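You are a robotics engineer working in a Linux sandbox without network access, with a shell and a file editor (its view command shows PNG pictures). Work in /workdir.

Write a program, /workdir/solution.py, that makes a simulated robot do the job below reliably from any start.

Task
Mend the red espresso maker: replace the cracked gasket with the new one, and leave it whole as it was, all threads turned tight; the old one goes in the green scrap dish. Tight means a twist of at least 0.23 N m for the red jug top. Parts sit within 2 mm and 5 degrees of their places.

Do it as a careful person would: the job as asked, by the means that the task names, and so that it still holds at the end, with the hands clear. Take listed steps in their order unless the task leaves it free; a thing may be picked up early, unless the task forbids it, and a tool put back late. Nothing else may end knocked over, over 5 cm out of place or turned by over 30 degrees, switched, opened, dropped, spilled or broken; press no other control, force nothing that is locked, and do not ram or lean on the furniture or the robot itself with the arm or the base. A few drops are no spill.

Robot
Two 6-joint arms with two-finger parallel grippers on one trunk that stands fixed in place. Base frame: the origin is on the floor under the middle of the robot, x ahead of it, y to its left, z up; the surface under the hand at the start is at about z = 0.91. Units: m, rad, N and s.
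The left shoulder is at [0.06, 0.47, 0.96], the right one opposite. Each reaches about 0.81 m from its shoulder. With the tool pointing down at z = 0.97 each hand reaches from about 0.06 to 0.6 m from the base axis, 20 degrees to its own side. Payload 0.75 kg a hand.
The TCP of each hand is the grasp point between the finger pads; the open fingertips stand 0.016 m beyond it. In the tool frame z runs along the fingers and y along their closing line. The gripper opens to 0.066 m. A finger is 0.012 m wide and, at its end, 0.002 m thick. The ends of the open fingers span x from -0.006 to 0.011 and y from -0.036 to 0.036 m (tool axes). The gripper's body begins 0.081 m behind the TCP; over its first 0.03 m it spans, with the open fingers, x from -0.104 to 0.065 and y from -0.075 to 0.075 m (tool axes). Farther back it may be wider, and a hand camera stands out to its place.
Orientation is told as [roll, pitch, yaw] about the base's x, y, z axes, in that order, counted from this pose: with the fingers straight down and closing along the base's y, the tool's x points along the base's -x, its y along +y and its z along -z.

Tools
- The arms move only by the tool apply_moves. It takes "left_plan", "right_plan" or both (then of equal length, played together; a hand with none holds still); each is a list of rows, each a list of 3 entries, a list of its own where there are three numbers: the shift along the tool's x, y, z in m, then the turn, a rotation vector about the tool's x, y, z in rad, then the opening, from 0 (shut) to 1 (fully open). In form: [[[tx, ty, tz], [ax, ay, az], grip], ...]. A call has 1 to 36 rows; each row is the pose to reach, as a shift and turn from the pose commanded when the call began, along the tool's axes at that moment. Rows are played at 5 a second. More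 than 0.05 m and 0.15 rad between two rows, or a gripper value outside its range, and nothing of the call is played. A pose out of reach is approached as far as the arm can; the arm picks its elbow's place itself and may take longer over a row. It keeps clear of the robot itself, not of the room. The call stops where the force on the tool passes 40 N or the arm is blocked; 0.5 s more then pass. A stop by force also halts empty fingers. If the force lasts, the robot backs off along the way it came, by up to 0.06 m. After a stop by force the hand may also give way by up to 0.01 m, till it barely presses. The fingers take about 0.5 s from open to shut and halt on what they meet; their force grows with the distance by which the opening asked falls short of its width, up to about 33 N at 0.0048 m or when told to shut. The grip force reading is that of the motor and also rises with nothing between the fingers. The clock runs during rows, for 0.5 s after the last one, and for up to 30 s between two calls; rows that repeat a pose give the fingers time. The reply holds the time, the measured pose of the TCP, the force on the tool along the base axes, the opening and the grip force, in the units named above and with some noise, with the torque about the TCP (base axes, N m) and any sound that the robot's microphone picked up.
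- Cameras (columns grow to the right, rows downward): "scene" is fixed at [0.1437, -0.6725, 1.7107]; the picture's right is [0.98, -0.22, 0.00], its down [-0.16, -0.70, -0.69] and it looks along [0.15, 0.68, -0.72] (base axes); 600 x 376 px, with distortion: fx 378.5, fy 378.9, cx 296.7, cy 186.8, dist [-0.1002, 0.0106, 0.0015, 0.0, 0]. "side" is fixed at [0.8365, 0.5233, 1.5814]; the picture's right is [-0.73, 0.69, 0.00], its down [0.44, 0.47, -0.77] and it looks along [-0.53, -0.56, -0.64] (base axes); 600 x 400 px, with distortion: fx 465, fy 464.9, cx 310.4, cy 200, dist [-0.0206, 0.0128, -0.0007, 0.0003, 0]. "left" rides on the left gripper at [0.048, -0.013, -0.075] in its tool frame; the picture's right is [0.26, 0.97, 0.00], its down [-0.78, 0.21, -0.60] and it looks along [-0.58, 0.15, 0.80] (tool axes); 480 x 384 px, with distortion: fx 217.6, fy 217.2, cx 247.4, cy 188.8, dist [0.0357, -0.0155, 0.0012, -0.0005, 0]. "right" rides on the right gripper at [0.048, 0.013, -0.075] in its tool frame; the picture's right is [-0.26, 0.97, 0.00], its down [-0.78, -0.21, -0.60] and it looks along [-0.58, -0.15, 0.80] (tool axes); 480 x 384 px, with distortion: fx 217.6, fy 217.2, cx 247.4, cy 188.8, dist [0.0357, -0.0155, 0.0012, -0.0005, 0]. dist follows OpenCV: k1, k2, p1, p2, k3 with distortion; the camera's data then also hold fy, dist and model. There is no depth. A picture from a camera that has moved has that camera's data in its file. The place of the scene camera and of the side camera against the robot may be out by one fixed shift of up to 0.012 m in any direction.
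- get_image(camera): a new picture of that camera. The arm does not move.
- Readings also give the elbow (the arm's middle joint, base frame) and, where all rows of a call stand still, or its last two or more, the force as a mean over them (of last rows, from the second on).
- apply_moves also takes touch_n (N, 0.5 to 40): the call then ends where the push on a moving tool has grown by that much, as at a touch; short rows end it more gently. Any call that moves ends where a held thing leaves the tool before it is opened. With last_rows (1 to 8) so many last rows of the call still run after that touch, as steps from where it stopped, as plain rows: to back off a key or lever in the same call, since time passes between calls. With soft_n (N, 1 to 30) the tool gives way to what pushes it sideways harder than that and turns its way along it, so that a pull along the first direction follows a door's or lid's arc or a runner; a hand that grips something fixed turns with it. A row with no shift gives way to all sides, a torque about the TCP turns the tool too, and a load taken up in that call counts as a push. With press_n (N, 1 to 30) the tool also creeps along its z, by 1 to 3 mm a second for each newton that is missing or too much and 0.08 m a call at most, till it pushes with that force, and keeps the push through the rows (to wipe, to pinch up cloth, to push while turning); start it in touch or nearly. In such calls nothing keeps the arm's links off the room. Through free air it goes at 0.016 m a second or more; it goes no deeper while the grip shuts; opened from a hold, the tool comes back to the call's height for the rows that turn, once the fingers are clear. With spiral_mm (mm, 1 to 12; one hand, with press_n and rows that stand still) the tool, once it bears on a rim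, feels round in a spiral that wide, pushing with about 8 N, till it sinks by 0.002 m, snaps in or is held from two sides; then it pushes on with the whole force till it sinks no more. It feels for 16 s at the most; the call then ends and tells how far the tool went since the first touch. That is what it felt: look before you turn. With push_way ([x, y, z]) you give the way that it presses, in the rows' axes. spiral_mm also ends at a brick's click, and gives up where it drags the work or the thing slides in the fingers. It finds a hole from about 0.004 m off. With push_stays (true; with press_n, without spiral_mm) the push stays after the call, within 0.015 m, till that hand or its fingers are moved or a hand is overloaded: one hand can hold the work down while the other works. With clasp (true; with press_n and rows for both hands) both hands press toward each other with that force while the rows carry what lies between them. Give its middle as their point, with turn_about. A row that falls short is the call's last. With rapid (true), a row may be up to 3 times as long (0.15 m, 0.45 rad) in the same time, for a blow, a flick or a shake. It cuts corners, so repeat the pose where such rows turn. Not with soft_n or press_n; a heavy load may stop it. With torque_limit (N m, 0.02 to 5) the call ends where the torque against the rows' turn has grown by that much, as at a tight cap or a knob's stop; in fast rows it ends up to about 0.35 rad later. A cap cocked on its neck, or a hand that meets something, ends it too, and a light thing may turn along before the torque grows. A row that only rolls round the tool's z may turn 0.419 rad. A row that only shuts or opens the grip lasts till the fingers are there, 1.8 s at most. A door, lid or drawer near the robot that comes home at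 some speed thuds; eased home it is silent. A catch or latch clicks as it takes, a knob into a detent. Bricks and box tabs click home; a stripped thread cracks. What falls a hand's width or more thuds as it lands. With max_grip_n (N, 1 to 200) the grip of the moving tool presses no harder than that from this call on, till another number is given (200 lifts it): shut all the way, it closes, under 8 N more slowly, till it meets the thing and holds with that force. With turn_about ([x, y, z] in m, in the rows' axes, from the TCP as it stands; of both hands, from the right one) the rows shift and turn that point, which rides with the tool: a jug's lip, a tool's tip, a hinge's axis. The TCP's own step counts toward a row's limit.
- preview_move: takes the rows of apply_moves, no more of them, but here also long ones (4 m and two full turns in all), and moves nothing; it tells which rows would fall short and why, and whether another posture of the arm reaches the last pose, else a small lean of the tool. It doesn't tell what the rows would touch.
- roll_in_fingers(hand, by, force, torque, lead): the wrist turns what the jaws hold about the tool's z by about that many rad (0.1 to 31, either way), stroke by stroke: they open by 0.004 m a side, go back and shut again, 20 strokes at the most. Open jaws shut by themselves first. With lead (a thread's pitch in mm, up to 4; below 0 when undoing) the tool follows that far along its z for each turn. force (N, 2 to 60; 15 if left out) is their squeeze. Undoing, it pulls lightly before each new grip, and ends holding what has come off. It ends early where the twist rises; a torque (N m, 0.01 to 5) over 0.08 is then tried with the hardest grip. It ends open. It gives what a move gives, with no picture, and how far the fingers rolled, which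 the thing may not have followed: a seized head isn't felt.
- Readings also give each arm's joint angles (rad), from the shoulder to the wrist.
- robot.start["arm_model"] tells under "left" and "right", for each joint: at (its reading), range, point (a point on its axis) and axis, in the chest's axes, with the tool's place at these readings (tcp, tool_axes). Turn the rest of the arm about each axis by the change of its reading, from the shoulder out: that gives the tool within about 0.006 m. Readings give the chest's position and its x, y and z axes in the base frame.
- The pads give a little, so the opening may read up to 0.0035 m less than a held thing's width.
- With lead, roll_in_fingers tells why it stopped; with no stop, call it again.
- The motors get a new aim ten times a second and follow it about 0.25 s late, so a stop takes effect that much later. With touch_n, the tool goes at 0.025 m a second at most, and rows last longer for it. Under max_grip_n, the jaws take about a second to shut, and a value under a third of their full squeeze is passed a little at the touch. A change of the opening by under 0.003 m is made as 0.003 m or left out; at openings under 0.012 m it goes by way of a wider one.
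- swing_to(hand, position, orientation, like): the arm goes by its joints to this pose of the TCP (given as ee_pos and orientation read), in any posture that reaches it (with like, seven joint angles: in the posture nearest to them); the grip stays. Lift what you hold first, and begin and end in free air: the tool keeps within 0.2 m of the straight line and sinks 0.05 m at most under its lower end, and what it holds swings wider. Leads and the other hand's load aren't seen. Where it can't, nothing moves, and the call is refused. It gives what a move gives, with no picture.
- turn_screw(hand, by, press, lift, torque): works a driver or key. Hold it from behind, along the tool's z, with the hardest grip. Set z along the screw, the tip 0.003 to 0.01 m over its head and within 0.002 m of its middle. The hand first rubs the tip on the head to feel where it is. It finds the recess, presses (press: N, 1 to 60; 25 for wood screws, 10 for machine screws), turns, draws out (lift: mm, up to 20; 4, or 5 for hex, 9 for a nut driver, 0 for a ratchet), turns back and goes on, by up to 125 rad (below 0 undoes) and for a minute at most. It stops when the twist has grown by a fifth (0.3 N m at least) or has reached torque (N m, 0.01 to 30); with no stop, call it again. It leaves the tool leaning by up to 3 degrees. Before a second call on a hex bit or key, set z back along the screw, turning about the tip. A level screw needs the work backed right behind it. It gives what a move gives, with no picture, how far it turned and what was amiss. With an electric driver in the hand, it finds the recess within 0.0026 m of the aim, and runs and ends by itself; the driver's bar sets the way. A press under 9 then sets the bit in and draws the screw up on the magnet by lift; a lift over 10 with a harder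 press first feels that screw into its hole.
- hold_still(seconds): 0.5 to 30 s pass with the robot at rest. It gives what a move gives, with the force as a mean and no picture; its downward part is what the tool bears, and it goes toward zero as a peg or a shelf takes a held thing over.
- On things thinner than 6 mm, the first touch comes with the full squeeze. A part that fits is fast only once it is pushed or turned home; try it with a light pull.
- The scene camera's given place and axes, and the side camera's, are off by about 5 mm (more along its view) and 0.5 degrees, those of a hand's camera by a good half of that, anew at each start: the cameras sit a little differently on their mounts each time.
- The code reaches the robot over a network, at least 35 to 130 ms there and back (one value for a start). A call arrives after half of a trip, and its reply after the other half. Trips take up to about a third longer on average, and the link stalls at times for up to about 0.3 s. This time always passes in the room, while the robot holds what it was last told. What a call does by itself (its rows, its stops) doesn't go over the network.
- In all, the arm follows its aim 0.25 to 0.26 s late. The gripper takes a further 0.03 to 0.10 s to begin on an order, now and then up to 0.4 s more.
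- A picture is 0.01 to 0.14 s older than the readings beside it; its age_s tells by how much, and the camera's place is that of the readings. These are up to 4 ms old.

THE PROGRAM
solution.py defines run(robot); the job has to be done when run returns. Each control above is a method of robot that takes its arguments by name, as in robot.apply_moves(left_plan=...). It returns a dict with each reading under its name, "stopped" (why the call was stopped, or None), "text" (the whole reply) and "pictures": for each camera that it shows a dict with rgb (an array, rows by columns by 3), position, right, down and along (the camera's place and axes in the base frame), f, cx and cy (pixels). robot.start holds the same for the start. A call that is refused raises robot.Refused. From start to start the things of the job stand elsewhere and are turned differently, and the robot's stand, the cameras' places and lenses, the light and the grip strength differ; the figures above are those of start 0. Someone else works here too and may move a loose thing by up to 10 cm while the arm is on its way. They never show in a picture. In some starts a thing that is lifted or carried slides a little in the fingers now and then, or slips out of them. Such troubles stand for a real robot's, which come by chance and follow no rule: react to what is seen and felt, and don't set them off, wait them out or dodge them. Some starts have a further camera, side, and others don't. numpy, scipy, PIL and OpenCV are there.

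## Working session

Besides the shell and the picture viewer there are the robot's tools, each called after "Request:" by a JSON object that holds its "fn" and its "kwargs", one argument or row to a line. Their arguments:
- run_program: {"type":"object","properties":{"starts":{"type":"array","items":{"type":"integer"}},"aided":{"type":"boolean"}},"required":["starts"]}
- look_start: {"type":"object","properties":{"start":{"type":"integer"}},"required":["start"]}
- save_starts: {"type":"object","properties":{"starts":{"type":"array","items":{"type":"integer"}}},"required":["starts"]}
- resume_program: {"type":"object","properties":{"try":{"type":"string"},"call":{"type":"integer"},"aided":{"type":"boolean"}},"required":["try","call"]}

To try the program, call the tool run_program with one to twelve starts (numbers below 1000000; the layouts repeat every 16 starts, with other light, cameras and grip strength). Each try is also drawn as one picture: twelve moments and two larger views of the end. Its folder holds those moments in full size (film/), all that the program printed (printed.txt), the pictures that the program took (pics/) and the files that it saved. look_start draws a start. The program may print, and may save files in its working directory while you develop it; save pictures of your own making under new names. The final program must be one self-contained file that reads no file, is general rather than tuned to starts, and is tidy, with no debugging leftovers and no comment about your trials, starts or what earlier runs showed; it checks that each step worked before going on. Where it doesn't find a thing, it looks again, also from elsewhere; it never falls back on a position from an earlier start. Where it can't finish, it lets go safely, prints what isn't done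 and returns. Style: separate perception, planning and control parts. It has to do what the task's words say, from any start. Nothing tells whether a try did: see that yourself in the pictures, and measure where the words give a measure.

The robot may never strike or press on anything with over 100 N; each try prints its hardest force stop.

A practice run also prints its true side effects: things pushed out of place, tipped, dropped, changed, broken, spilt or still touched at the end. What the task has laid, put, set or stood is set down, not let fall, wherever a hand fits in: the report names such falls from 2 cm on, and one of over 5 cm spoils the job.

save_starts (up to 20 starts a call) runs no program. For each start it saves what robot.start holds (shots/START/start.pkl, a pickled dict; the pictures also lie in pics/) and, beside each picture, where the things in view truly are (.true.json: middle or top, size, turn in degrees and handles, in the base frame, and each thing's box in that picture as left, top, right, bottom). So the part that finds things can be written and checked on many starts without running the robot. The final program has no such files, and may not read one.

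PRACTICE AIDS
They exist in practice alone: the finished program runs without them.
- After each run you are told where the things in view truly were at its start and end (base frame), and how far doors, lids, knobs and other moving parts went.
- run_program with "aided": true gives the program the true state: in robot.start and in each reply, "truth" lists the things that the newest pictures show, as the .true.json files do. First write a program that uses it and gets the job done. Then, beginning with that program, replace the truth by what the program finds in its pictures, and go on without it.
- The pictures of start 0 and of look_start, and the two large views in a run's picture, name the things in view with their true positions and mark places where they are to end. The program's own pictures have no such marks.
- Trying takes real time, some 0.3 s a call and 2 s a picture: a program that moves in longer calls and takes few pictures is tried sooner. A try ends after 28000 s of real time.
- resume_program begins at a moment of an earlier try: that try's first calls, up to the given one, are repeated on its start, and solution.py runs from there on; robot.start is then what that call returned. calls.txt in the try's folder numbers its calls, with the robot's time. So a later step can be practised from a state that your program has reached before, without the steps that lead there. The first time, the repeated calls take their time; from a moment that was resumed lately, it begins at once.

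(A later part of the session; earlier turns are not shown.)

```bash
cd /workdir; cat src/e_plans.py src/d_chain.py
```

```text
# ----------------------------------------------------------------------------
# Planning: room for the hands
# ----------------------------------------------------------------------------

# Balls that cover a hand, in tool axes: x, y, z, radius. A finger's y counts from its inner face.
FINGER_BALLS = np.array([[0.0045, 0.002, 0.011, 0.006], [0.003, 0.005, -0.003, 0.011], [0.001, 0.009, -0.024, 0.017],
                         [0.0, 0.013, -0.052, 0.026]])
BODY_BALLS = np.array([[0.0, y, -0.108, 0.031] for y in (-0.05, -0.025, 0.0, 0.025, 0.05)] + [
    [0.053, -0.013, -0.082, 0.013], [0.053, 0.013, -0.082, 0.013], [-0.080, 0.0, -0.128, 0.031],
    [-0.045, 0.0, -0.135, 0.020], [0.0, 0.0, -0.150, 0.042], [0.0, 0.0, -0.200, 0.045]])


def hand_balls(tool, opening=FULL_OPENING):
    fingers = FINGER_BALLS + [0, opening / 2, 0, 0]
    balls = np.vstack([fingers, fingers * [1, -1, 1, 1], BODY_BALLS])
    return np.c_[tool.outward(balls[:, :3]), balls[:, 3]]


def clearance(balls, solids):
    aside = np.linalg.norm(balls[:, None, :2] - solids[:, :2], axis=2) - solids[:, 4]
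    beyond = np.maximum(solids[:, 2] - balls[:, 2:3], balls[:, 2:3] - solids[:, 3])
    return float((np.hypot(aside.clip(0), beyond.clip(0)) - balls[:, 3:]).min(initial=1.0))


def ball_gap(first, second):
    return float((np.linalg.norm(first[:, None, :3] - second[:, :3], axis=2) - first[:, 3:] - second[:, 3]).min())


def solid_gap(first, second):
    aside = np.linalg.norm(first[:, None, :2] - second[:, :2], axis=2) - first[:, 4:] - second[:, 4]
    beyond = np.maximum(second[:, 2] - first[:, 3:4], first[:, 2:3] - second[:, 3])
    return float(np.maximum(aside, beyond).min(initial=1.0))


def plan_route(chain, first, last, opening, solids, other_hand):
    """Joint angles to pass through, so that the hand keeps clear of the things and of the other hand."""
    def room(q):
        balls = hand_balls(chain.pose(q), opening)
        return min(clearance(balls, np.vstack([solids, WORKTOP])), ball_gap(balls, other_hand))

    def margin(route):
        ends, least = (room(first), room(last)), 1.0
        for a, b in zip([first] + route, route):
            for share in np.linspace(0, 1, 2 + int(np.abs(b - a).max() / 0.08)):
                q = a + share * (b - a)
                wanted = min([0.03] + [end + 0.05 * np.abs(q - at).max() - 0.004 for end, at in zip(ends, (first, last))])
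                least = min(least, room(q) - wanted)
        return least

    best = (-1.0, None)
    for up, down in ((0, 0), (0.4, 0), (0, 0.4), (0.4, 0.4), (1, 0), (0, 1), (1, 1)):
        route = [chain.tucked(q, share) for q, share in ((first, up), (last, down)) if share] + [last]
        best = max(best, (margin(route), route), key=lambda option: option[0])
        if best[0] >= 0:
            break
    if best[0] < -0.015:
        raise Trouble("there is no clear way for the hand")
    return best[1]


# ----------------------------------------------------------------------------
# Planning: the grips
# ----------------------------------------------------------------------------

FINGERTIP = np.array([0.0045, 0.0, 0.0166])
TIP_CORNERS = np.array([[0.00937, 0.0, 0.01717], [-0.00052, 0.0, 0.01604]])
LEVEL_PITCH = 0.115
KNOB_IN_HAND = np.array([0.001, 0.0, 0.007])
HOLD_PITCH, HOLD_HEIGHT, HOLD_DEPTH = math.radians(22), 0.0345, 0.0025
WATCH_BACK = 0.12
SPANNER_SLACK = 0.15

# How a thing is handled: the opening to come with, how far the fingertips reach below a flat thing's frame, the
# squeeze, the least and most that the jaws may then read, the heights of the first and last look on the way in, that
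# of the last look over its seat, that from which it is let go, the tool's pitches to choose from, and the slack on
# each of the tool's axes.
Style = namedtuple("Style", "opening depth force widths hover near seat_near drop pitches slack")
FLAT_PITCHES = [LEVEL_PITCH + lean for lean in (0, 0.15, -0.15, 0.3, -0.3, 0.45)]
RING_STYLE = Style(0.015, 0.0023, 12, (0.0038, 0.0056), 0.025, 0.006, 0.006, 0.0015, FLAT_PITCHES,
                   np.array([0.0015, 0.0007, 0.0005, 0.015, 0.02, 0.04]))
STYLES = {"jug": Style(0.033, 0.0, 200, (0.013, 0.017), 0.028, 0.004, 0.016, 0.0, [0, -0.15, -0.3, -0.45, -0.6],
                       np.array([0.001, 0.001, 0.0012, 0.008, 0.008, 0.05])),
          "plate": Style(FULL_OPENING, 0.0012, 10, (0.053, 0.0575), 0.025, 0.007, 0.005, 0.0005, FLAT_PITCHES,
                         np.array([0.002, 0.0007, 0.0005, 0.007, 0.02, 0.05])),
          "old gasket": RING_STYLE,
          "new gasket": RING_STYLE._replace(widths=(0.0029, 0.0052))}
SEAT_SLACK = np.array([0.0005, 0.0005, 0.0006, 0.008, 0.008, 0.01])


def grip_on(name, hand, pitch):
    """The tool's pose in a thing's frame: on the jug's knob, across the plate, or on a gasket's wall with the
    gasket on the side that the hand's camera faces."""
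    axes = tool_axes(0, pitch, 0)
    if name == "jug":
        return Pose(UP * KNOB_HEIGHT - axes @ KNOB_IN_HAND, axes)
    corners = TIP_CORNERS @ axes.T
    dipped = np.maximum(corners[:, 2].min() + 0.0025 - corners[:, 2], 0)
    tip = np.r_[dipped @ corners[:, :2] / dipped.sum(), corners[:, 2].min()]
    aside = 0.0 if name == "plate" else 0.0255 if hand == "right" else -0.0255
    return Pose(np.array([0, aside, -STYLES[name].depth]) - tip, axes)


def holder_pose(boiler, way, back=0.0):
    """Nearly level fingers round the boiler's waist, pointing along a bearing; or drawn back from there."""
    axes = tool_axes(0, HOLD_PITCH - math.pi / 2, way)
    rise = 0.5 * max(0.0, back - 0.06)
    return Pose(boiler.p + UP * (HOLD_HEIGHT + rise) + heading(way) * (HOLD_DEPTH - back) - axes @ FINGERTIP, axes)


class Spanner(namedtuple("Spanner", "sense flipped")):
    """The open hand as a spanner: one finger behind the handle, one against the lid's rim. Sense 1 loosens. Flipped,
    the two fingers change places."""

    def pose(self, jug, angle=0.0, slack=0.0, up=0.0):
        grip = Pose([0.0265, self.sense * 0.0142, 0.1315 + up], tool_axes(0, 0, self.sense * (math.radians(219.2) - slack)))
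        tool = jug.spun(self.sense * angle) @ grip
        return tool @ Pose([0.008, 0, 0]).spun(math.pi) if self.flipped else tool

    def stroke(self, chain, jug, span):
        """How far, up to a span, an arm can turn the jug in this way."""
        last = chain.posture(self.pose(jug, 0, SPANNER_SLACK, 0.022))
        for angle in np.linspace(0, span, 2 + int(span / 0.1)):
            q = chain.posture(self.pose(jug, angle))
            if q is None or last is None or abs(q[5] - last[5]) > 1:
                return max(0.0, angle - 0.15)
            last = q
        return span


def best_spanner(chain, jug, sense, span):
    spanners = (Spanner(sense, flipped) for flipped in (False, True))
    return max(((spanner.stroke(chain, jug, span), spanner) for spanner in spanners), key=lambda option: option[0])


def above(chain, place, height, roll=0.0):
    """The fingertips at a height over a place, pointing down, with the wrist rolled from its middle."""
    axes = tool_axes(0, 0, bearing(place - chain.shoulder) + roll)
    return Pose(np.r_[place[:2], COUNTER + height] - axes @ FINGERTIP, axes)


# Where the left hand looks from, as x, y, yaw: for the survey, whose last is its rest, and for things not yet found.
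LOOKOUTS = ((0.25, 0.28, 0.1), (0.27, 0.14, 0.6), (0.25, 0.45, 0.15))
FURTHER_LOOKOUTS = ((0.36, 0.12, 0.6), (0.40, 0.30, 0.2), (0.40, 0.48, 0.0), (0.30, 0.36, 0.7))


def lookouts(hand, places=LOOKOUTS):
    side = 1 if hand == "left" else -1
    return [Pose([x, side * y, COUNTER + 0.225], tool_axes(0, 0, -side * yaw)) for x, y, yaw in places]


def valve_lookouts(chain, boiler):
    """Poses with the camera on the valve's side of the boiler, then on its other sides."""
    for side in boiler.yaw + math.pi / 2 + np.radians([0, -90, 90, 180]):
        poses = (chain.leaned(Pose(boiler.p + heading(side) * 0.035 + UP * 0.195, tool_axes(0, 0, side + math.pi + roll)))
                 for roll in (0, 0.4, -0.4))
        yield from [pose for pose in poses if chain.posture(pose) is not None][:1]


# ----------------------------------------------------------------------------
# Planning: who does what, and where
# ----------------------------------------------------------------------------

# The tool's pose is place @ grip, from the thing's present place to the target.
Carry = namedtuple("Carry", "hand name grip target")
# The worker turns the jug from above while the helper, pointing along the way, holds the boiler. The valve then has
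# to lie beyond the helper's fingertips, and the handle may sweep only so far to either side.
Setup = namedtuple("Setup", "worker helper boiler way")

SPOTS = np.array([[x, y, COUNTER] for x in np.arange(0.29, 0.58, 0.015) for y in np.arange(-0.36, 0.54, 0.015)])
SPINS = np.radians(np.arange(0, 360, 15))
HEADROOM = 0.012
CRANK_SPAN = 1.25
HANDLE_FROM_WAY = np.radians([-42, -24])
HANDLE_SWEEP = math.radians(108)


class Planner:
    def __init__(self, world, chains):
        self.world, self.chains = world, chains

    def _distance(self, hand, points):
        return np.linalg.norm(np.atleast_2d(points)[:, :2] - self.chains[hand].shoulder[:2], axis=1)

    def nearest_hand(self, place):
        return min(HANDS, key=lambda hand: self._distance(hand, place)[0])

    def _shape(self, name):
        return sum((SOLIDS[part] for part in self.world.load(name)), [])

    def _gaps(self, radius, *without):
        """For each spot, the room that a thing of this radius has there."""
        solids = self.world.solids(*without)
        aside = np.linalg.norm(SPOTS[:, None, :2] - solids[:, :2], axis=2) - solids[:, 4]
        return np.minimum(aside.min(1), self.world.room(SPOTS) + 0.005) - radius

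    def spots(self, name, cost):
        """Free places on the counter for a thing, the best first. cost is one number for each of SPOTS."""
        load = self.world.load(name)
        gaps = self._gaps(SOLIDS[name][0][3], *load)
        cost = cost + 4 * np.maximum(0.055 - gaps, 0) + 3 * np.maximum(self.world.front + 0.11 - SPOTS[:, 0], 0)
        if "jug" not in load:
            cost = cost + 2 * np.maximum(0.135 - np.linalg.norm((SPOTS - self.world.places["jug"].p)[:, :2], axis=1), 0)
        return [lying(load[-1], SPOTS[k]) for k in np.argsort(cost) if gaps[k] > 0.02 and cost[k] < 10]

    def parking(self, name, hand):
        """Spots near the boiler for a part that is to go back, off the middle where the hands pass things on."""
        reach = self._distance(hand, SPOTS)
        cost = np.linalg.norm(SPOTS - self.world.places["boiler"].p, axis=1) + 0.1 * (np.abs(SPOTS[:, 1]) < 0.09)
        return self.spots(name, cost + 2 * np.maximum(reach - 0.44, 0) + 10 * ((reach > 0.51) | (reach < 0.24)))[:25]

    def jug_stand(self, held):
        """Where to stand the jug, which is in the hand already."""
        for spot in self.parking("jug", held.hand):
            carry = self.carry(held.hand, "jug", spot, grip=held.grip)
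            if carry:
                return carry.target
        raise Trouble("there is no place to stand the jug")

    def _raised_side(self, name, place):
        """The way to the side by which a gasket must be taken if it lies askew, or else None."""
        to_boiler = (self.world.places["boiler"].p - place.p) * [1, 1, 0]
        if name in SHADES and place.height > 0.05 and 0.004 < norm(to_boiler) < 0.03:
            return unit(to_boiler)
        return unit(place.R[:, 2] * [-1, -1, 0]) if name in SHADES and place.tilt > ASKEW else None

    def _stances(self, hand, name, place, grip, spins):
        """Of the grip's turns about the thing's axis, those at which the hand can work: cost, turn, the wrist's roll."""
        chain, style, world = self.chains[hand], STYLES[name], self.world
        body = placed(self._shape(name)[:1], place)
        under = [part for part, pose in world.places.items() if solid_gap(body, placed(SOLIDS[part], pose)) < 0.004]
        solids, found = world.solids(*world.load(name), *under), []
        side = self._raised_side(name, place)
        for spin in spins:
            tool = place.spun(spin) @ grip
            q = chain.posture(tool) if side is None or (tool.outward(FINGERTIP) - place.p) @ side > 0.016 else None
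            if q is not None and chain.posture(tool.shifted(UP * style.hover)) is not None:
                room = clearance(hand_balls(tool, style.opening), solids)
                if room > 0.005:
                    cost = 0.05 * abs(q[5]) + 20 * max(0, 0.025 - room) + 5 * max(0, chain.stretch(tool) - 0.55)
                    found.append((cost, spin, q[5]))
        return found

    def grip(self, name):
        """A hand and its grip for working on a thing where it is."""
        place = self.world.places[name]
        for pitch in STYLES[name].pitches:
            stances = [(cost, hand, spin) for hand in HANDS
                       for cost, spin, _ in self._stances(hand, name, place, grip_on(name, hand, pitch), SPINS)]
            if stances:
                _, hand, spin = min(stances)
                return hand, Pose([0, 0, 0]).spun(spin) @ grip_on(name, hand, pitch)
        raise Trouble(f"no hand reaches the {name}")

    def carry(self, hand, name, target, keep_turn=False, place=None, grip=None, pitches=6):
        """A way for one hand to bring a thing to a target, or None. With grip, the thing is in the hand already."""
        place = place or self.world.places[name]
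        if self._distance(hand, [place.p, target.p]).max() > 0.72:
            return None
        for base in [grip] if grip else [grip_on(name, hand, pitch) for pitch in STYLES[name].pitches[:pitches]]:
            starts = [(0, 0, 0)] if grip else self._stances(hand, name, place, base, SPINS)
            ends = starts and self._stances(hand, name, target, base, [s[1] for s in starts] if keep_turn else SPINS)
            pairs = sorted((a[0] + b[0] + 0.1 * abs(a[2] - b[2]), a[1], b[1]) for a in starts for b in ends
                           if a[1] == b[1] or not keep_turn)
            for _, first, last in pairs[:12]:
                carry = Carry(hand, name, Pose([0, 0, 0]).spun(first) @ base, target.spun(last - first))
                if self.path(carry, place) is not None:
                    return carry
        return None

    def relay(self, name, target, keep_turn, pitches):
        """A carry to a spot from where the other hand can go on to the target, or None."""
        place = self.world.places[name]
        giver = self.nearest_hand(place.p)
        taker = HANDS[giver == "left"]
        far = np.maximum(self._distance(giver, SPOTS), self._distance(taker, SPOTS))
        for spot in self.spots(name, 2 * far + 10 * (far > 0.66))[:25]:
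            carry = self.carry(taker, name, target, place=spot, pitches=pitches) and self.carry(giver, name, spot, pitches=pitches)
            if carry and self.carry(taker, name, target, keep_turn, carry.target, pitches=pitches):
                return carry
        return None

    def leg(self, name, targets, keep_turn):
        """The next carry that brings a thing toward one of the targets, and whether it is the last."""
        for pitches in (4, 6):
            for target in targets:
                for hand in sorted(HANDS, key=lambda hand: self._distance(hand, target.p)[0]):
                    carry = self.carry(hand, name, target, keep_turn, pitches=pitches)
                    if carry:
                        return carry, True
            carry = self.relay(name, targets[0], keep_turn, pitches) if targets else None
            if carry:
                return carry, False
        raise Trouble(f"no hand can bring the {name} to its place")

    def vantages(self, name):
        """Hands and their poses from which to search for a thing, the most promising first."""
        last, solids = self.world.places[name].p, self.world.solids()
        heights = (0.095, 0.135, 0.185) if name in ("plate", "boiler") else (0.185,)
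        for away in (0.0, 0.09, 0.18):
            for angle in np.linspace(0, 2 * math.pi, 1 + int(away / 0.018), endpoint=False):
                place = last + away * heading(angle)
                hand = self.nearest_hand(place)
                chain = self.chains[hand]
                poses = (chain.leaned(above(chain, place, height)) for height in heights
                         if height > 0.18 or place[0] < self.world.front + 0.03 or self.world.room(place)[0] > 0.02)
                usable = [pose for pose in poses if chain.posture(pose) is not None and clearance(hand_balls(pose), solids) > 0.015]
                if usable and in_work_area(place):
                    yield hand, usable[0]

    def path(self, carry, place):
        """The thing's poses from just above a place to just above the target, as low as it may go; or None."""
        chain, world, name = self.chains[carry.hand], self.world, carry.name
        shape, solids = self._shape(name), np.vstack([world.solids(*world.load(name)), WORKTOP])
        if solid_gap(placed(shape, carry.target)[3:5], solids) < 0.01:
            return None
        rolls = [wrapped((end @ carry.grip).yaw + math.pi - bearing(end.p - chain.shoulder)) for end in (place, carry.target)]
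        spin = rolls[1] - rolls[0] + bearing(carry.target.p - chain.shoulder) - bearing(place.p - chain.shoulder)
        shift = (carry.target.p - place.p) * [1, 1, 0]
        shares = np.linspace(0, 1, 2 + int(max(norm(shift) / 0.018, abs(spin) / 0.15)))
        options = []
        for bow in (0, 0.06, -0.06, 0.12, -0.12)[:5 if norm(shift) > 0.1 else 1]:
            points = place.p + np.outer(shares, shift) + np.outer(np.sin(math.pi * shares) ** 0.7 * bow, unit(np.cross(UP, shift)))
            poses = [upright(x, y, 0, place.yaw + share * spin) for (x, y, _), share in zip(points, shares)]
            heights = np.array([self._clear_height(pose, shape, carry, solids) for pose in poses])
            heights = np.max([heights, np.r_[heights[1:], 0], np.r_[place.height, heights[:-1]]], 0)
            if world.load(name) == ["jug"]:
                heights = np.maximum.accumulate(heights[::-1])[::-1]
            poses = [pose.shifted(UP * height) for pose, height in zip(poses, heights)]
            overhangs = bow and points[1:-1, 0].min() < world.front + 0.05
            if not overhangs and all(chain.posture(pose @ carry.grip, FULL_REACH - 0.003) is not None for pose in poses):
                options.append((heights.max() + 0.1 * abs(bow), poses))
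        return min(options, key=lambda option: option[0])[1] if options else None

    def _clear_height(self, pose, shape, carry, solids):
        """The height to which a thing must be raised from a pose, so that it and the hand pass over what is there."""
        balls, body = hand_balls(pose @ carry.grip, STYLES[carry.name].opening), placed(shape, pose)
        parts = np.vstack([body[:, [0, 1, 2, 4]], balls - np.outer(balls[:, 3], [0, 0, 1, 0])])
        over = np.linalg.norm(parts[:, None, :2] - solids[:, :2], axis=2) < parts[:, 3:] + solids[:, 4] + 0.012
        height = ((solids[:, 3] - parts[:, 2:3])[over]).max() + HEADROOM
        unknown = self.world.room(pose.p)[0] < shape[0][3]
        return max(height, COUNTER + 0.04 - body[:, 2].min()) if unknown else height

    def setup(self):
        """Where the pot is to stand for both hands to work at it, as near to its present place as may be."""
        boiler, load = self.world.places["boiler"], ("jug", "boiler")
        spots, home = np.vstack([boiler.p, SPOTS]), self.world.home or boiler
        gaps = np.r_[0.04, self._gaps(0.039, *load)]
        ways, options = np.radians(np.arange(-120, 121, 6)), []
        for worker, helper in (HANDS, HANDS[::-1]):
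            near, far = self._distance(worker, spots), self._distance(helper, spots)
            base = (6 * np.linalg.norm(spots - boiler.p, axis=1) + 3 * np.linalg.norm(spots - home.p, axis=1)
                    + 10 * np.maximum(near - 0.46, 0) + 10 * np.maximum(far - 0.74, 0) + 20 * np.maximum(0.04 - gaps, 0))
            for k in np.flatnonzero((gaps > 0.02) & (0.27 < near) & (near < 0.5) & (far < 0.81)):
                for way in ways[np.abs(wrapped(ways - bearing(spots[k] - self.chains[helper].shoulder))) < 1.0]:
                    as_it_is = k == 0 and HANDLE_FROM_WAY[0] <= wrapped(boiler.yaw - way) <= HANDLE_FROM_WAY[1]
                    yaw = boiler.yaw if as_it_is else way + HANDLE_FROM_WAY.mean()
                    cost = base[k] + 0.5 * (not as_it_is) + 0.2 * abs(wrapped(yaw - boiler.yaw))
                    options.append((cost, worker, helper, k, yaw, way))
        solids, best = self.world.solids(*load), (math.inf, None)
        for cost, worker, helper, k, yaw, way in sorted(options):
            if cost >= best[0]:
                break
            setup = Setup(worker, helper, upright(*spots[k, :2], 0, yaw), way)
            best = min(best, (cost + self._strain(setup, solids), setup), key=lambda option: option[0])
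        if best[1] is None:
            raise Trouble("there is no place where both hands can work at the pot")
        return best[1]

    def _strain(self, setup, solids):
        """How awkward a setup is for the hands; infinite if they can't work there."""
        worker, helper, boiler = self.chains[setup.worker], self.chains[setup.helper], setup.boiler
        strain = 0.0
        for back in (0.0, 0.03, 0.06, WATCH_BACK):
            tool = holder_pose(boiler, setup.way, back)
            q, balls = helper.posture(tool), hand_balls(tool)
            low = balls[(balls[:, 2] - balls[:, 3] < COUNTER + 0.045) & (balls[:, 0] > self.world.front + 0.04)]
            room = min(clearance(balls, solids), (self.world.room(low) - low[:, 3] + 0.01).min(initial=1.0))
            if q is None or abs(q[4]) < 0.22 or room < 0.008:
                return math.inf
            strain = max(strain, 30 * max(0, 0.025 - room) + 2 * max(0, 0.35 - abs(q[4])))
        for sense, first, last in ((1, 0.0, CRANK_SPAN), (-1, CRANK_SPAN, -0.7)):
            stroke, spanner = best_spanner(worker, boiler.spun(first), sense, abs(last - first))
            if stroke < abs(last - first):
                return math.inf
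            strain += 0.1 * spanner.flipped
        if worker.posture(above(worker, boiler.p, 0.172)) is None:
            return math.inf
        return strain if any(self.carry(hand, "jug", self.world.jug_on(boiler), True) for hand in HANDS) else math.inf


# ----------------------------------------------------------------------------
# Planning: the arms' kinematics
# ----------------------------------------------------------------------------

JOINTS = [0, 1, 3, 4, 5, 6]
STIFFNESS = np.array([125.0, 280.0, 250.0, 95.0, 90.0, 11.0])
FAR_REACH, FULL_REACH = 0.592, 0.603


class Chain:
    """An arm's kinematics, from the model that the robot gives."""

    def __init__(self, start, hand):
        model = start["arm_model"][hand]
        chest = Pose(start["chest position"], squared_up(np.array(start["chest axes"]).T))
        self.zero = np.array(model["at"])[JOINTS]
        self.axes = unit(np.array(model["axis"])[JOINTS]) @ chest.R.T
        self.points = chest.outward(np.array(model["point"])[JOINTS])
        self.tool = chest @ Pose(model["tcp"], squared_up(np.array(model["tool_axes"]).T))
        self.limits = np.array(model["range"])[JOINTS]
        self.shoulder = self.points[1]
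        tool, axes, points = self.links(np.zeros(6))
        self.sense = math.copysign(1, axes[0, 2])
        self.upper_arm, self.forearm = norm(points[2] - points[1]), norm(points[4] - points[2])
        self.elbow_set = math.atan2(points[2, 0] - points[1, 0], points[2, 2] - points[1, 2])
        self.wrist = tool.inward(points[4])

    def links(self, q):
        """The tool's pose, and each joint's axis and a point on it."""
        R, shift, axes, points = np.eye(3), np.zeros(3), [], []
        for axis, point, angle in zip(self.axes, self.points, q - self.zero):
            axes.append(R @ axis)
            points.append(R @ point + shift)
            r = turn(axis * angle)
            shift = shift + R @ (point - r @ point)
            R = R @ r
        return Pose(shift, R) @ self.tool, np.array(axes), np.array(points)

    def pose(self, q):
        return self.links(q)[0]

    def jacobian(self, q):
        pose, axes, points = self.links(q)
        return pose, np.vstack([np.cross(axes, pose.p - points).T, axes.T])

    def solve(self, goal, q):
        """Joint angles near q for a pose, and by how much they miss it."""
        q, weight = np.array(q, float), np.repeat([1.0, 0.2], 3)
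        for _ in range(60):
            pose, jacobian = self.jacobian(q)
            miss, jacobian = pose.step_to(goal) * weight, jacobian * weight[:, None]
            if norm(miss) < 2e-6:
                break
            step = np.linalg.solve(jacobian.T @ jacobian + 2e-5 * np.eye(6), jacobian.T @ miss)
            q = np.clip(q + step * min(1, 0.3 / (np.abs(step).max() + 1e-12)), self.limits[:, 0], self.limits[:, 1])
        return q, norm(miss)

    def stretch(self, goal):
        """How far the wrist is from the shoulder at a pose."""
        return norm(goal.outward(self.wrist) - self.shoulder)

    def posture(self, goal, reach=FAR_REACH):
        """Joint angles for a pose, with the elbow up and well within the joints' ranges; None if there are none."""
        offset = goal.outward(self.wrist) - self.shoulder
        a, b, c = self.upper_arm, self.forearm, norm(offset)
        if not 0.22 < c < reach:
            return None
        swivel, lean = bearing(offset), math.acos(offset[2] / c)
        upper = lean - math.acos((a * a + c * c - b * b) / (2 * a * c)) - self.elbow_set
        fore = lean + math.acos((b * b + c * c - a * a) / (2 * b * c))
        hand = (turn(UP * swivel) @ turn([0, fore, 0])).T @ goal.R
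        flip = math.copysign(1, hand[0, 2])
        q = np.array([swivel, upper, fore - upper, math.atan2(flip * hand[1, 2], flip * hand[0, 2]),
                      flip * math.acos(np.clip(hand[2, 2], -1, 1)), math.atan2(flip * hand[2, 1], -flip * hand[2, 0])])
        q[[0, 3, 5]] *= self.sense
        return q if (q > self.limits[:, 0] + 0.15).all() and (q < self.limits[:, 1] - 0.15).all() else None

    def leaned(self, goal, reach=FAR_REACH):
        """The pose, with the tool leaning outward as far as it must to be reached."""
        axis = np.cross(heading(bearing(goal.p - self.shoulder)), UP)
        for angle in np.arange(0, 1.1, 0.04):
            pose = goal.swung(goal.p, axis * angle)
            if self.stretch(pose) < reach:
                break
        return pose

    def tucked(self, q, share):
        """The arm drawn up and back by a share of the way to its rest."""
        shoulder, elbow = share * (np.array([-0.35, 1.55]) - q[1:3])
        wrist = np.clip(q[4] - (shoulder + elbow) * math.cos(q[3]), -1.7, 2.05)
        return np.array([q[0], q[1] + shoulder, q[2] + elbow, q[3], wrist, q[5]])

    def give(self, q, force):
        """How far the commands must lie beyond the joints for the tool to press down with a force."""
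        return -force * self.jacobian(q)[1][2] / STIFFNESS

    def load(self, q):
        """The lever of the arm's own weight at each joint, roughly, in m."""
        pose, axes, points = self.links(q)
        masses = ((1, (points[1] + points[2]) / 2, 0.25), (2, points[3], 0.3), (4, pose.outward([0, 0, -0.11]), 0.45))
        lever = np.zeros(6)
        for last, centre, share in masses:
            lever[:last + 1] -= share * np.cross(axes[:last + 1], centre - points[:last + 1])[:, 2]
        return lever


JOINT_SCATTER = np.array([0.0010, 0.0013, 0.0022, 0.0016, 0.0022, 0.0014])


def best_joint_step(effect, miss):
    """A joint that is moved at all lands with some scatter, so only those move that are worth it."""
    options = []
    for code in range(1, 64):
        used = np.array([bool(code >> k & 1) for k in range(6)])
        step = np.zeros(6)
        step[used] = np.linalg.solve(effect[:, used].T @ effect[:, used] + np.eye(used.sum()) / 0.05 ** 2,
                                     effect[:, used].T @ miss)
        left = miss - effect @ step
        cost = (left ** 2).sum() + ((effect * JOINT_SCATTER * used) ** 2).sum() + norm(step / 0.05) ** 2
        options.append((max(np.abs(left).max(), 0.7), float(cost), code, step))
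    return min(options)[3]
```

```bash
cd /workdir; cat src/c_things.py
```

```text
# ----------------------------------------------------------------------------
# Perception: the things of the job
# ----------------------------------------------------------------------------

# The espresso maker's measures. The jug's frame lies where the boiler's foot is while the two are screwed together,
# with x toward the handle.
RED_PROFILE = [(0.0293 + 0.0077 * share, 0.0705 + 0.0605 * share) for share in np.linspace(0, 1, 13)] + [
    (0.0260, 0.1358), (0.0150, 0.1398)]
LID_HEIGHT, LID_RADIUS = 0.131, 0.037
KNOB_HEIGHT, KNOB_RADIUS = 0.1525, 0.008
HANDLE_LINE = np.array([[0.044, 0, 0.122], [0.050, 0, 0.122], [0.056, 0, 0.120], [0.061, 0, 0.115],
                        [0.063, 0, 0.108], [0.063, 0, 0.100], [0.063, 0, 0.092], [0.063, 0, 0.084]])
SPOUT_LINE = np.array([[-0.039, 0, 0.128], [-0.042, 0, 0.128], [-0.044, 0, 0.129], [-0.039, 0, 0.123]])


def purity(view, channel, least_light=0.0):
    """By how much one of red, green and blue outweighs the two others."""
    colour = view.colour
    return (colour[..., channel] - np.delete(colour, channel, 2).max(2)) / (colour.sum(2).clip(least_light) + 0.25)


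def redness(view):
    return purity(view, 0)


def pixels_of(mask):
    return np.argwhere(mask)[:, ::-1].astype(float)


def in_work_area(place):
    return 0.2 < place[0] < 0.72 and -0.5 < place[1] < 0.62


def silhouette(view, pose, profile):
    """Outline of a convex turned shape: its points in the shape's frame, their pixels and outward normals."""
    points = np.vstack([circle(radius, height, 96) for radius, height in profile])
    local = view.pose.inward(pose.outward(points))
    if local[:, 2].min() < 0.01:
        return points[:0], np.zeros((0, 2)), np.zeros((0, 2))
    flat = (local[:, :2] / local[:, 2:] * 200).astype(np.float32)
    corners = points[cv2.convexHull(flat, returnPoints=False).ravel()]
    corners = np.vstack([corners, corners[:1]])
    way = np.r_[0, np.cumsum(np.linalg.norm(np.diff(view.project(pose.outward(corners)), axis=0), axis=1))]
    marks = np.linspace(0, way[-1], 110, endpoint=False)
    points = np.stack([np.interp(marks, way, corners[:, k]) for k in range(3)], 1)
    pixels = view.project(pose.outward(points))
    along = unit(np.roll(pixels, -1, 0) - np.roll(pixels, 1, 0))
    normals = np.c_[along[:, 1], -along[:, 0]]
    return points, pixels, normals * np.sign(((pixels - pixels.mean(0)) * normals).sum())


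def fit_edges(view, guess, spread, find_edges, reaches, free_size=False, pivot=None):
    """Fits a thing's pose to edges. find_edges(view, pose, size, reach) gives model points, the pixels where their
    edges were found, the edges' normals and how many were sought. Gives pose, size and the share that fits."""
    spread = np.r_[np.maximum(spread, 1e-6), 0.03 if free_size else 1e-6]
    step, share = np.zeros(7), 0.0

    def moved(step):
        return guess.swung(guess.p if pivot is None else pivot, step[3:6]).shifted(step[:3])

    for reach in reaches:
        points, pixels, normals, sought = find_edges(view, moved(step), 1 + step[6], reach)
        if len(points) < 12:
            return guess, 1.0, 0.0

        def misfit(scaled):
            shown = view.project(moved(scaled * spread).outward(points * (1 + scaled[6] * spread[6])))
            return np.r_[((shown - pixels) * normals).sum(1) / 0.6, scaled]

        def loss(squares):
            width = np.r_[np.full(len(points), max(1.0, reach / 3) ** 2), np.full(7, 1e6)]
            damping = 1 / (1 + squares / width)
            return np.array([-width * np.log(damping), damping, -damping ** 2 / width])

        fit = least_squares(misfit, step / spread, loss=loss, max_nfev=20)
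        step, share = fit.x * spread, (np.abs(fit.fun[:-7]) < 2.0).sum() / sought
    return moved(step), 1 + step[6], float(share)


def jug_edges(view, pose, size, reach):
    points, pixels, normals = silhouette(view, pose, np.array(RED_PROFILE) * size)
    if not len(points):
        return points, pixels, normals, 0
    image = purity(view, 0, 1.3)
    if reach > 5:
        image = 2 * np.clip(image - 0.02, 0, 0.1)
    hidden = (view.sample(finger_mask(view), pose.outward(points)) > 0) | (points[:, 2] < 0.076)
    offset, fall, inner, outer = strongest_fall(image, pixels, normals, reach, 1.5)
    pixels = pixels + offset[:, None] * normals
    sought = view.inside(pixels, 3) & ~hidden
    good = sought & (fall > 0.05) & (outer < 0.6 * inner)
    return points[good] / size, pixels[good], 0.6 * normals[good], max(int(sought.sum()), 40)


def spot_jug(view, lift=0.0):
    """Rough place of the upright jug from the red patch in one picture, or None."""
    mask = cv2.morphologyEx((redness(view) > 0.17).astype(np.uint8), cv2.MORPH_CLOSE, disc(2))
    for blob in blobs(mask, 40)[:3]:
        middle = pixels_of(blob).mean(0)
        if view.rays(middle)[2] * (COUNTER + 0.108 + lift - view.pose.p[2]) <= 0:
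            continue
        place = view.at_height(middle, 0.108 + lift)
        if in_work_area(place):
            pose = upright(place[0], place[1], lift)
            outline = silhouette(view, pose, RED_PROFILE)[1]
            if len(outline) and 0.25 < blob.sum() / cv2.contourArea(outline.astype(np.float32)) < 1.8:
                return pose
    return None


def handle_yaw(view, pose):
    """The turn of the jug about its own axis that best puts its handle on a dark band and its spout on red."""
    angles = np.radians(np.arange(0, 360, 2.0))
    score = 0.15 * (np.cos(angles) > 0.99)
    across = np.array([[0, -0.003, 0], [0, 0, 0], [0, 0.003, 0]])
    handle = (HANDLE_LINE[:, None] + across).reshape(-1, 3)
    body = np.zeros(view.light.shape, np.uint8)
    cv2.fillConvexPoly(body, silhouette(view, pose, RED_PROFILE)[1].round().astype(np.int32), 1)
    red = np.clip(redness(view) / 0.2, 0, 1)
    dark = np.clip((0.65 - view.colour.max(2)) / 0.3, 0, 1) * (1 - red)
    distance = norm(pose.outward([0, 0, 0.11]) - view.pose.p)
    broad = cv2.morphologyEx(dark, cv2.MORPH_OPEN, disc(math.ceil(0.011 * view.focal[0] / distance)))
    signs = ((handle, dark - 0.5 - 0.5 * broad, False), (SPOUT_LINE, 0.6 * (red - 0.5), True))
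    fingers = finger_mask(view)
    for k, angle in enumerate(angles):
        for line, image, like_body in signs:
            points = pose.spun(angle).outward(line)
            behind = np.linalg.norm(points - view.pose.p, axis=1) > distance
            hidden = (view.sample(fingers, points) > 0) | (view.sample(body, points) > 0) & (behind | like_body)
            score[k] += (view.sample(image, points) * (view.shows(points) & ~hidden)).mean()
    score = np.convolve(np.r_[score[-2:], score, score[:2]], np.ones(5) / 5, "valid")
    return pose.spun(angles[score.argmax()])


def find_jug(view, guess):
    """The upright jug at about the height of the guess: near it, or else wherever the view shows it. None if it isn't seen."""
    for rough in filter(None, (guess, spot_jug(view, guess.height if guess else 0.0))):
        jug, _, share = fit_edges(view, Pose(rough.p, (guess or rough).R), [0.01, 0.01, 0.002, 0, 0, 0], jug_edges,
                                  (25, 15, 8, 4, 3))
        if share > 0.6:
            return handle_yaw(view, jug)
    return None


def finger_mask(view):
    """Where a hand's own fingers may stand in its picture."""
    mask = np.zeros(view.light.shape, np.uint8)
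    if view.camera in HANDS:
        corners = np.array([[0.0105, 0.0, 0.018], [-0.0015, -0.0005, 0.017], [-0.0285, 0.007, -0.060],
                            [0.0175, 0.0165, -0.018], [0.0245, 0.001, -0.035], [0.0245, 0.030, -0.035],
                            [0.0245, 0.003, -0.060], [0.0245, 0.030, -0.060]])
        for side in (-1, 1):
            local = view.mount.inward((corners + [0, view.opening / 2, 0]) * [1, side, 1])
            flat = local[:, :2] / np.maximum(local[:, 2:], 0.005) * view.focal + view.centre
            cv2.fillConvexPoly(mask, cv2.convexHull(flat.round().astype(np.int32)), 1)
        mask = cv2.dilate(mask, disc(2))
    return mask


# The filter plate and the funnel's floor have rings of holes. The plate's frame lies in its perforated floor.
HOLES = np.vstack([circle(ring, 0.0, 6 * ring) for ring in range(1, 6)])
PLATE_SPACING, FUNNEL_SPACING = 0.00383, 0.00362
FUNNEL_FLOOR, LIP_HEIGHT, LIP_RADIUS = 0.036, 0.061, 0.021


def plane_view(view, image, pose, half, step):
    """The image as it would look on the xy plane of a pose; rows run along its y."""
    x, y = np.meshgrid(*[np.arange(-round(half / step), round(half / step) + 1) * step] * 2)
    points = pose.outward(np.stack([x, y, np.zeros_like(x)], -1))
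    pixels = view.project(points).astype(np.float32)
    flat = cv2.remap(image, pixels[..., 0], pixels[..., 1], cv2.INTER_CUBIC, borderMode=cv2.BORDER_REPLICATE)
    return flat, view.shows(points) & (cv2.remap(finger_mask(view), pixels[..., 0], pixels[..., 1], 0) == 0)


def hole_pattern(view, pose, half, step):
    grey, valid = plane_view(view, np.log(view.rgb.mean(2).astype(np.float32) + 0.1 * view.level), pose, half, step)
    dark = cv2.GaussianBlur(grey, (0, 0), 0.0013 / step) - cv2.GaussianBlur(grey, (0, 0), 0.0004 / step)
    return np.clip(dark, -0.05, 0.12) * valid, valid


def spot_holes(view, guess, reach, spacing, sizes):
    """The rough pose of the rings of holes, in about the plane of the guess, and how well they match there."""
    step = 0.0005
    pattern = hole_pattern(view, guess, reach + 0.022, step)[0]
    energy = np.sqrt(cv2.blur(pattern ** 2, (70, 70))[44:-44, 44:-44].clip(0) + 0.01 ** 2) * 70
    best = (guess, 0.0)
    for size in sizes:
        for yaw in np.radians(np.arange(0, 60, 4.0)):
            stencil = np.zeros((89, 89), np.float32)
            for hole in HOLES @ turn(UP * yaw).T * spacing * size / step + 44:
                cv2.circle(stencil, (int(hole[0] * 16), int(hole[1] * 16)), 14, 1.0, -1, cv2.LINE_8, 4)
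            stencil = cv2.GaussianBlur(stencil, (0, 0), 1.0) - cv2.GaussianBlur(stencil, (0, 0), 2.6)
            _, score, _, corner = cv2.minMaxLoc(cv2.matchTemplate(pattern, stencil / norm(stencil), cv2.TM_CCORR) / energy)
            if score > best[1]:
                place = guess.outward(np.r_[(np.array(corner) + 44 - len(pattern) // 2) * step, 0])
                best = (Pose(view.pose.p + (place - view.pose.p) / size, guess.R @ turn(UP * yaw)), score)
    return best


def hole_edges(view, pose, holes, least):
    """Where the holes are seen, each given twice: for its column and for its row."""
    step = 0.00025
    pattern, valid = hole_pattern(view, pose, 0.024, step)
    places = holes[:, :2]
    window = np.stack(np.mgrid[-6:7, -6:7], -1).reshape(-1, 2) * step
    window = window[np.linalg.norm(window, axis=1) < 0.0016]
    sought = map_coordinates(valid.astype(np.uint8), places.T[::-1] / step + len(pattern) // 2, order=0) > 0
    for _ in range(3):
        around = (places[:, None] + window) / step + len(pattern) // 2
        weight = np.maximum(map_coordinates(pattern, [around[..., 1], around[..., 0]], order=1), 0) ** 2
        places = places + weight @ window / (weight.sum(1, keepdims=True) + 1e-9)
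    good = sought & (weight.max(1) > 0.015 ** 2)
    pixels = view.project(pose.outward(np.c_[places, np.zeros(len(places))][good]))
    return (np.repeat(holes[good], 2, 0), np.repeat(pixels, 2, 0), np.tile(2 * np.eye(2), (good.sum(), 1)),
            2 * max(int(sought.sum()), least))


def find_plate(view, guess, reach):
    """The filter plate's full pose, or None."""
    def edges(view, pose, size, reach):
        return hole_edges(view, pose, HOLES * PLATE_SPACING, 45)

    pose, score = spot_holes(view, guess, reach, PLATE_SPACING, (0.96, 1.0, 1.04))
    if score < 0.35:
        return None
    pose, _, share = fit_edges(view, pose, np.repeat([0.005, 0.15], 3), edges, (3, 3, 3))
    return pose if share > 0.6 else None


def find_funnel(view, boiler, reach):
    """The open boiler's pose, by the holes that are seen through its funnel's mouth; or None."""
    def edges(view, pose, size, reach):
        holes, eye = HOLES * FUNNEL_SPACING, pose.inward(view.pose.p)
        crossings = holes + (eye - holes) * (LIP_HEIGHT - FUNNEL_FLOOR) / eye[2]
        return hole_edges(view, pose, holes[np.linalg.norm(crossings[:, :2], axis=1) < LIP_RADIUS - 0.0015], 25)

    pose, score = spot_holes(view, boiler.shifted(UP * FUNNEL_FLOOR), reach, FUNNEL_SPACING, (1.0,))
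    if score < 0.2:
        return None
    pose, _, share = fit_edges(view, pose, [0.003, 0.003, 0, 0, 0, 0.1], edges, (3, 3))
    return upright(pose.p[0], pose.p[1], 0, boiler.yaw) if share > 0.6 else None


# A gasket's frame lies in its upper face. Its rims, as the camera sees them: radius, height, and whether the wall at
# that rim faces the camera.
RING_OUTER, RING_INNER, RING_THICKNESS = 0.0285, 0.0230, 0.0035
RING_RIMS = ((RING_OUTER, 0.0, False), (RING_OUTER, -RING_THICKNESS, True), (RING_INNER, 0.0, False), (0.0237, 0.0, True))
ASKEW, RING_FIT = 0.06, 0.55


def brownness(view):
    return 2 * (view.colour[..., 0] - view.colour[..., 2])


def whiteness(view):
    return view.colour.min(2)


def spot_ring(view, image, guess, reach):
    """A gasket's rough pose in the plane of the guess: a ring that stands out in the image nearly all round."""
    step, half = 0.001, 36
    flat, valid = plane_view(view, image, guess, reach + half * step, step)
    flat, valid = cv2.GaussianBlur(flat, (0, 0), 0.8), valid.astype(np.float32)
    size = len(flat) - 2 * half

    def at(source, radius, angle):
        x, y = (half + round(radius / step * along) for along in heading(angle)[:2])
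        return source[y:y + size, x:x + size]

    total, count = np.zeros((size, size), np.float32), np.zeros((size, size), np.float32)
    for angle in np.linspace(0, 2 * math.pi, 48, endpoint=False):
        inner, middle, outer = (at(flat, radius, angle) for radius in (0.019, 0.0257, 0.0325))
        shown = at(valid, 0.019, angle) * at(valid, 0.0325, angle)
        total += shown * np.clip((middle - np.maximum(inner, outer)) / 0.15, -1, 1)
        count += shown
    _, score, _, corner = cv2.minMaxLoc(cv2.GaussianBlur(total / np.maximum(count, 30), (0, 0), 0.8))
    place = guess.outward(np.r_[(np.array(corner) - size // 2) * step, 0])
    return Pose(place, guess.R) if score > 0.3 else None


def rim_edges(view, image, pose, rim, reach):
    radius, height, facing = rim
    points = circle(radius, height, 90)
    walls = unit(points * [1, 1, 0]) * (1 if radius == RING_OUTER else -1)
    chosen = ((walls * unit(pose.inward(view.pose.p) - points)).sum(1) > 0) == facing
    points, walls = points[chosen], walls[chosen]
    pixels = view.project(pose.outward(points))
    along = unit(view.project(pose.outward(points + 1e-4 * np.cross(UP, walls))) - pixels)
    normals = np.c_[along[:, 1], -along[:, 0]]
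    normals *= np.sign(((view.project(pose.outward(points + 1e-4 * walls)) - pixels) * normals).sum(1))[:, None]
    offset, fall = strongest_fall(image, pixels, normals, reach, 1.25)[:2]
    pixels = pixels + offset[:, None] * normals
    sought = view.inside(pixels, 3) & (view.sample(finger_mask(view), pose.outward(points)) == 0)
    good = sought & (fall > 0.06)
    return points[good], pixels[good], normals[good], int(sought.sum())


def fit_ring(view, shade, guess, spread, reaches, pivot=None):
    """A gasket's pose close to the guess, and the share of its rims that fit. shade gives the image in which it stands out."""
    images = [shade(view)] * 3 + [view.light / view.level]

    def edges(view, pose, size, reach):
        points, pixels, normals, sought = zip(*(rim_edges(view, image, pose, rim, reach) for image, rim in zip(images, RING_RIMS)))
        return np.vstack(points), np.vstack(pixels), np.vstack(normals), max(sum(sought), 80)

    pose, _, share = fit_edges(view, guess, spread, edges, reaches, pivot=pivot)
    return pose, share


def find_ring(view, shade, guess, reach):
    """A gasket's pose within reach of the guess, or None. It counts as level unless it is clearly askew."""
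    rough = spot_ring(view, shade(view), guess, reach)
    if rough is None:
        return None
    first = max(2.5, 0.003 * view.focal[0] / norm(rough.p - view.pose.p))
    askew, askew_share = fit_ring(view, shade, rough, [0.005, 0.005, 0.005, 0.15, 0.15, 0], (first, first, 2.5, 2))
    level, level_share = max((fit_ring(view, shade, levelled(start), [0.005, 0.005, 0.003, 0, 0, 0], (2.5, 2.5, 2))
                              for start in (rough, askew)), key=lambda fit: fit[1])
    if askew.tilt > ASKEW and askew_share > max(RING_FIT, level_share + 0.06):
        return askew
    return level if level_share > RING_FIT else None


def greenness(view):
    return purity(view, 1) / 0.03 - 0.7


def blueness(view):
    """High for a true blue, and not for teal."""
    red, green, blue = np.moveaxis(view.colour, 2, 0)
    return np.minimum(blue - green, 2 * blue - 3 * green + red) / (view.colour.sum(2) + 0.25) / 0.04 - 1


# Coloured blocks: colour, length, width, height.
BLOCKS = {"dish": (greenness, 0.110, 0.100, 0.018), "box": (blueness, 0.085, 0.038, 0.020)}


def find_block(views, name):
    """The pose of the green dish or the blue box, anywhere on the counter; None if it isn't seen."""
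    shade, length, width, height = BLOCKS[name]
    step, plane = 0.003, upright(0.45, 0.05, 0.7 * height)
    votes = 0.0
    for view in views:
        share = np.clip(shade(view), 0, 1)
        votes = votes + np.stack([np.multiply(*plane_view(view, image.astype(np.float32), plane, 0.6, step))
                                  for image in (share, view.bare_counter() * (1 - share))])
    x, y = np.meshgrid(*[np.arange(-32, 33) * step] * 2)
    coloured, bare = votes / np.maximum(votes.sum(0), 1)
    best = (0.4, None)
    for yaw in np.radians(np.arange(0, 180, 6)):
        along, across = x * math.cos(yaw) + y * math.sin(yaw), y * math.cos(yaw) - x * math.sin(yaw)
        beyond = np.maximum(np.abs(along) - length / 2, np.abs(across) - width / 2)
        inner, rim = ((part / part.sum()).astype(np.float32) for part in (beyond < 0, (beyond > 0.002) & (beyond < 0.015)))
        score = cv2.filter2D(coloured, -1, inner - rim) - 0.5 * cv2.filter2D(bare, -1, inner)
        score[:, round((0.6 + 0.72 - plane.p[0]) / step):] = 0
        _, value, _, corner = cv2.minMaxLoc(score)
        if value > best[0]:
            best = (value, upright(*(plane.p[:2] + np.array(corner) * step - 0.6), 0, yaw))
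    return best[1]


# The boiler's frame lies in its foot, with x where the handle points when the jug is tight. The valve is on its y.
VALVE = np.array([0.0, 0.035, 0.025])


def valve_yaw(view, boiler):
    """The boiler turned so that its brass valve is where the view shows it, or None."""
    colour = view.colour
    brass = (colour[..., :2].min(2) - colour[..., 2]) / (colour.sum(2) + 0.25) * (finger_mask(view) == 0)
    angles = np.radians(np.arange(0, 360, 0.5))
    patch = VALVE + np.array([[x, y, z] for x in (-0.002, 0, 0.002) for y in (-0.001, 0.001) for z in (-0.002, 0, 0.002)])
    points = boiler.outward(np.array([patch @ turn(UP * angle).T for angle in angles]))
    facing = np.cos(angles + boiler.yaw + math.pi / 2 - bearing(view.pose.p - boiler.p)) > 0.3
    score = (view.sample(brass, points) * view.shows(points)).mean(1) * facing
    if score.max() < 0.03:
        return None
    offsets = wrapped(angles - angles[score.argmax()])
    weight = np.maximum(score - 0.5 * score.max(), 0) * (np.abs(offsets) < 0.25)
    return boiler.spun(angles[score.argmax()] + weight @ offsets / weight.sum())


def shows_old_gasket(view, boiler):
    """Whether a view from the side shows the brown band on the boiler's neck."""
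    toward = bearing(view.pose.p - boiler.p)
    wall = np.array([[boiler.p + RING_OUTER * heading(toward + angle) + UP * height
                      for angle in np.linspace(-0.9, 0.9, 19)] for height in np.arange(0.052, 0.0701, 0.001)])
    brown = 1.5 * brownness(view) / (view.colour.sum(2) + 0.25)
    profile = np.median(view.sample(brown * (redness(view) < 0.2), wall), 1)
    say("band", profile.round(2))
    return profile[4:-4].max() - max(profile[:4].mean(), profile[-4:].mean()) > 0.12
```

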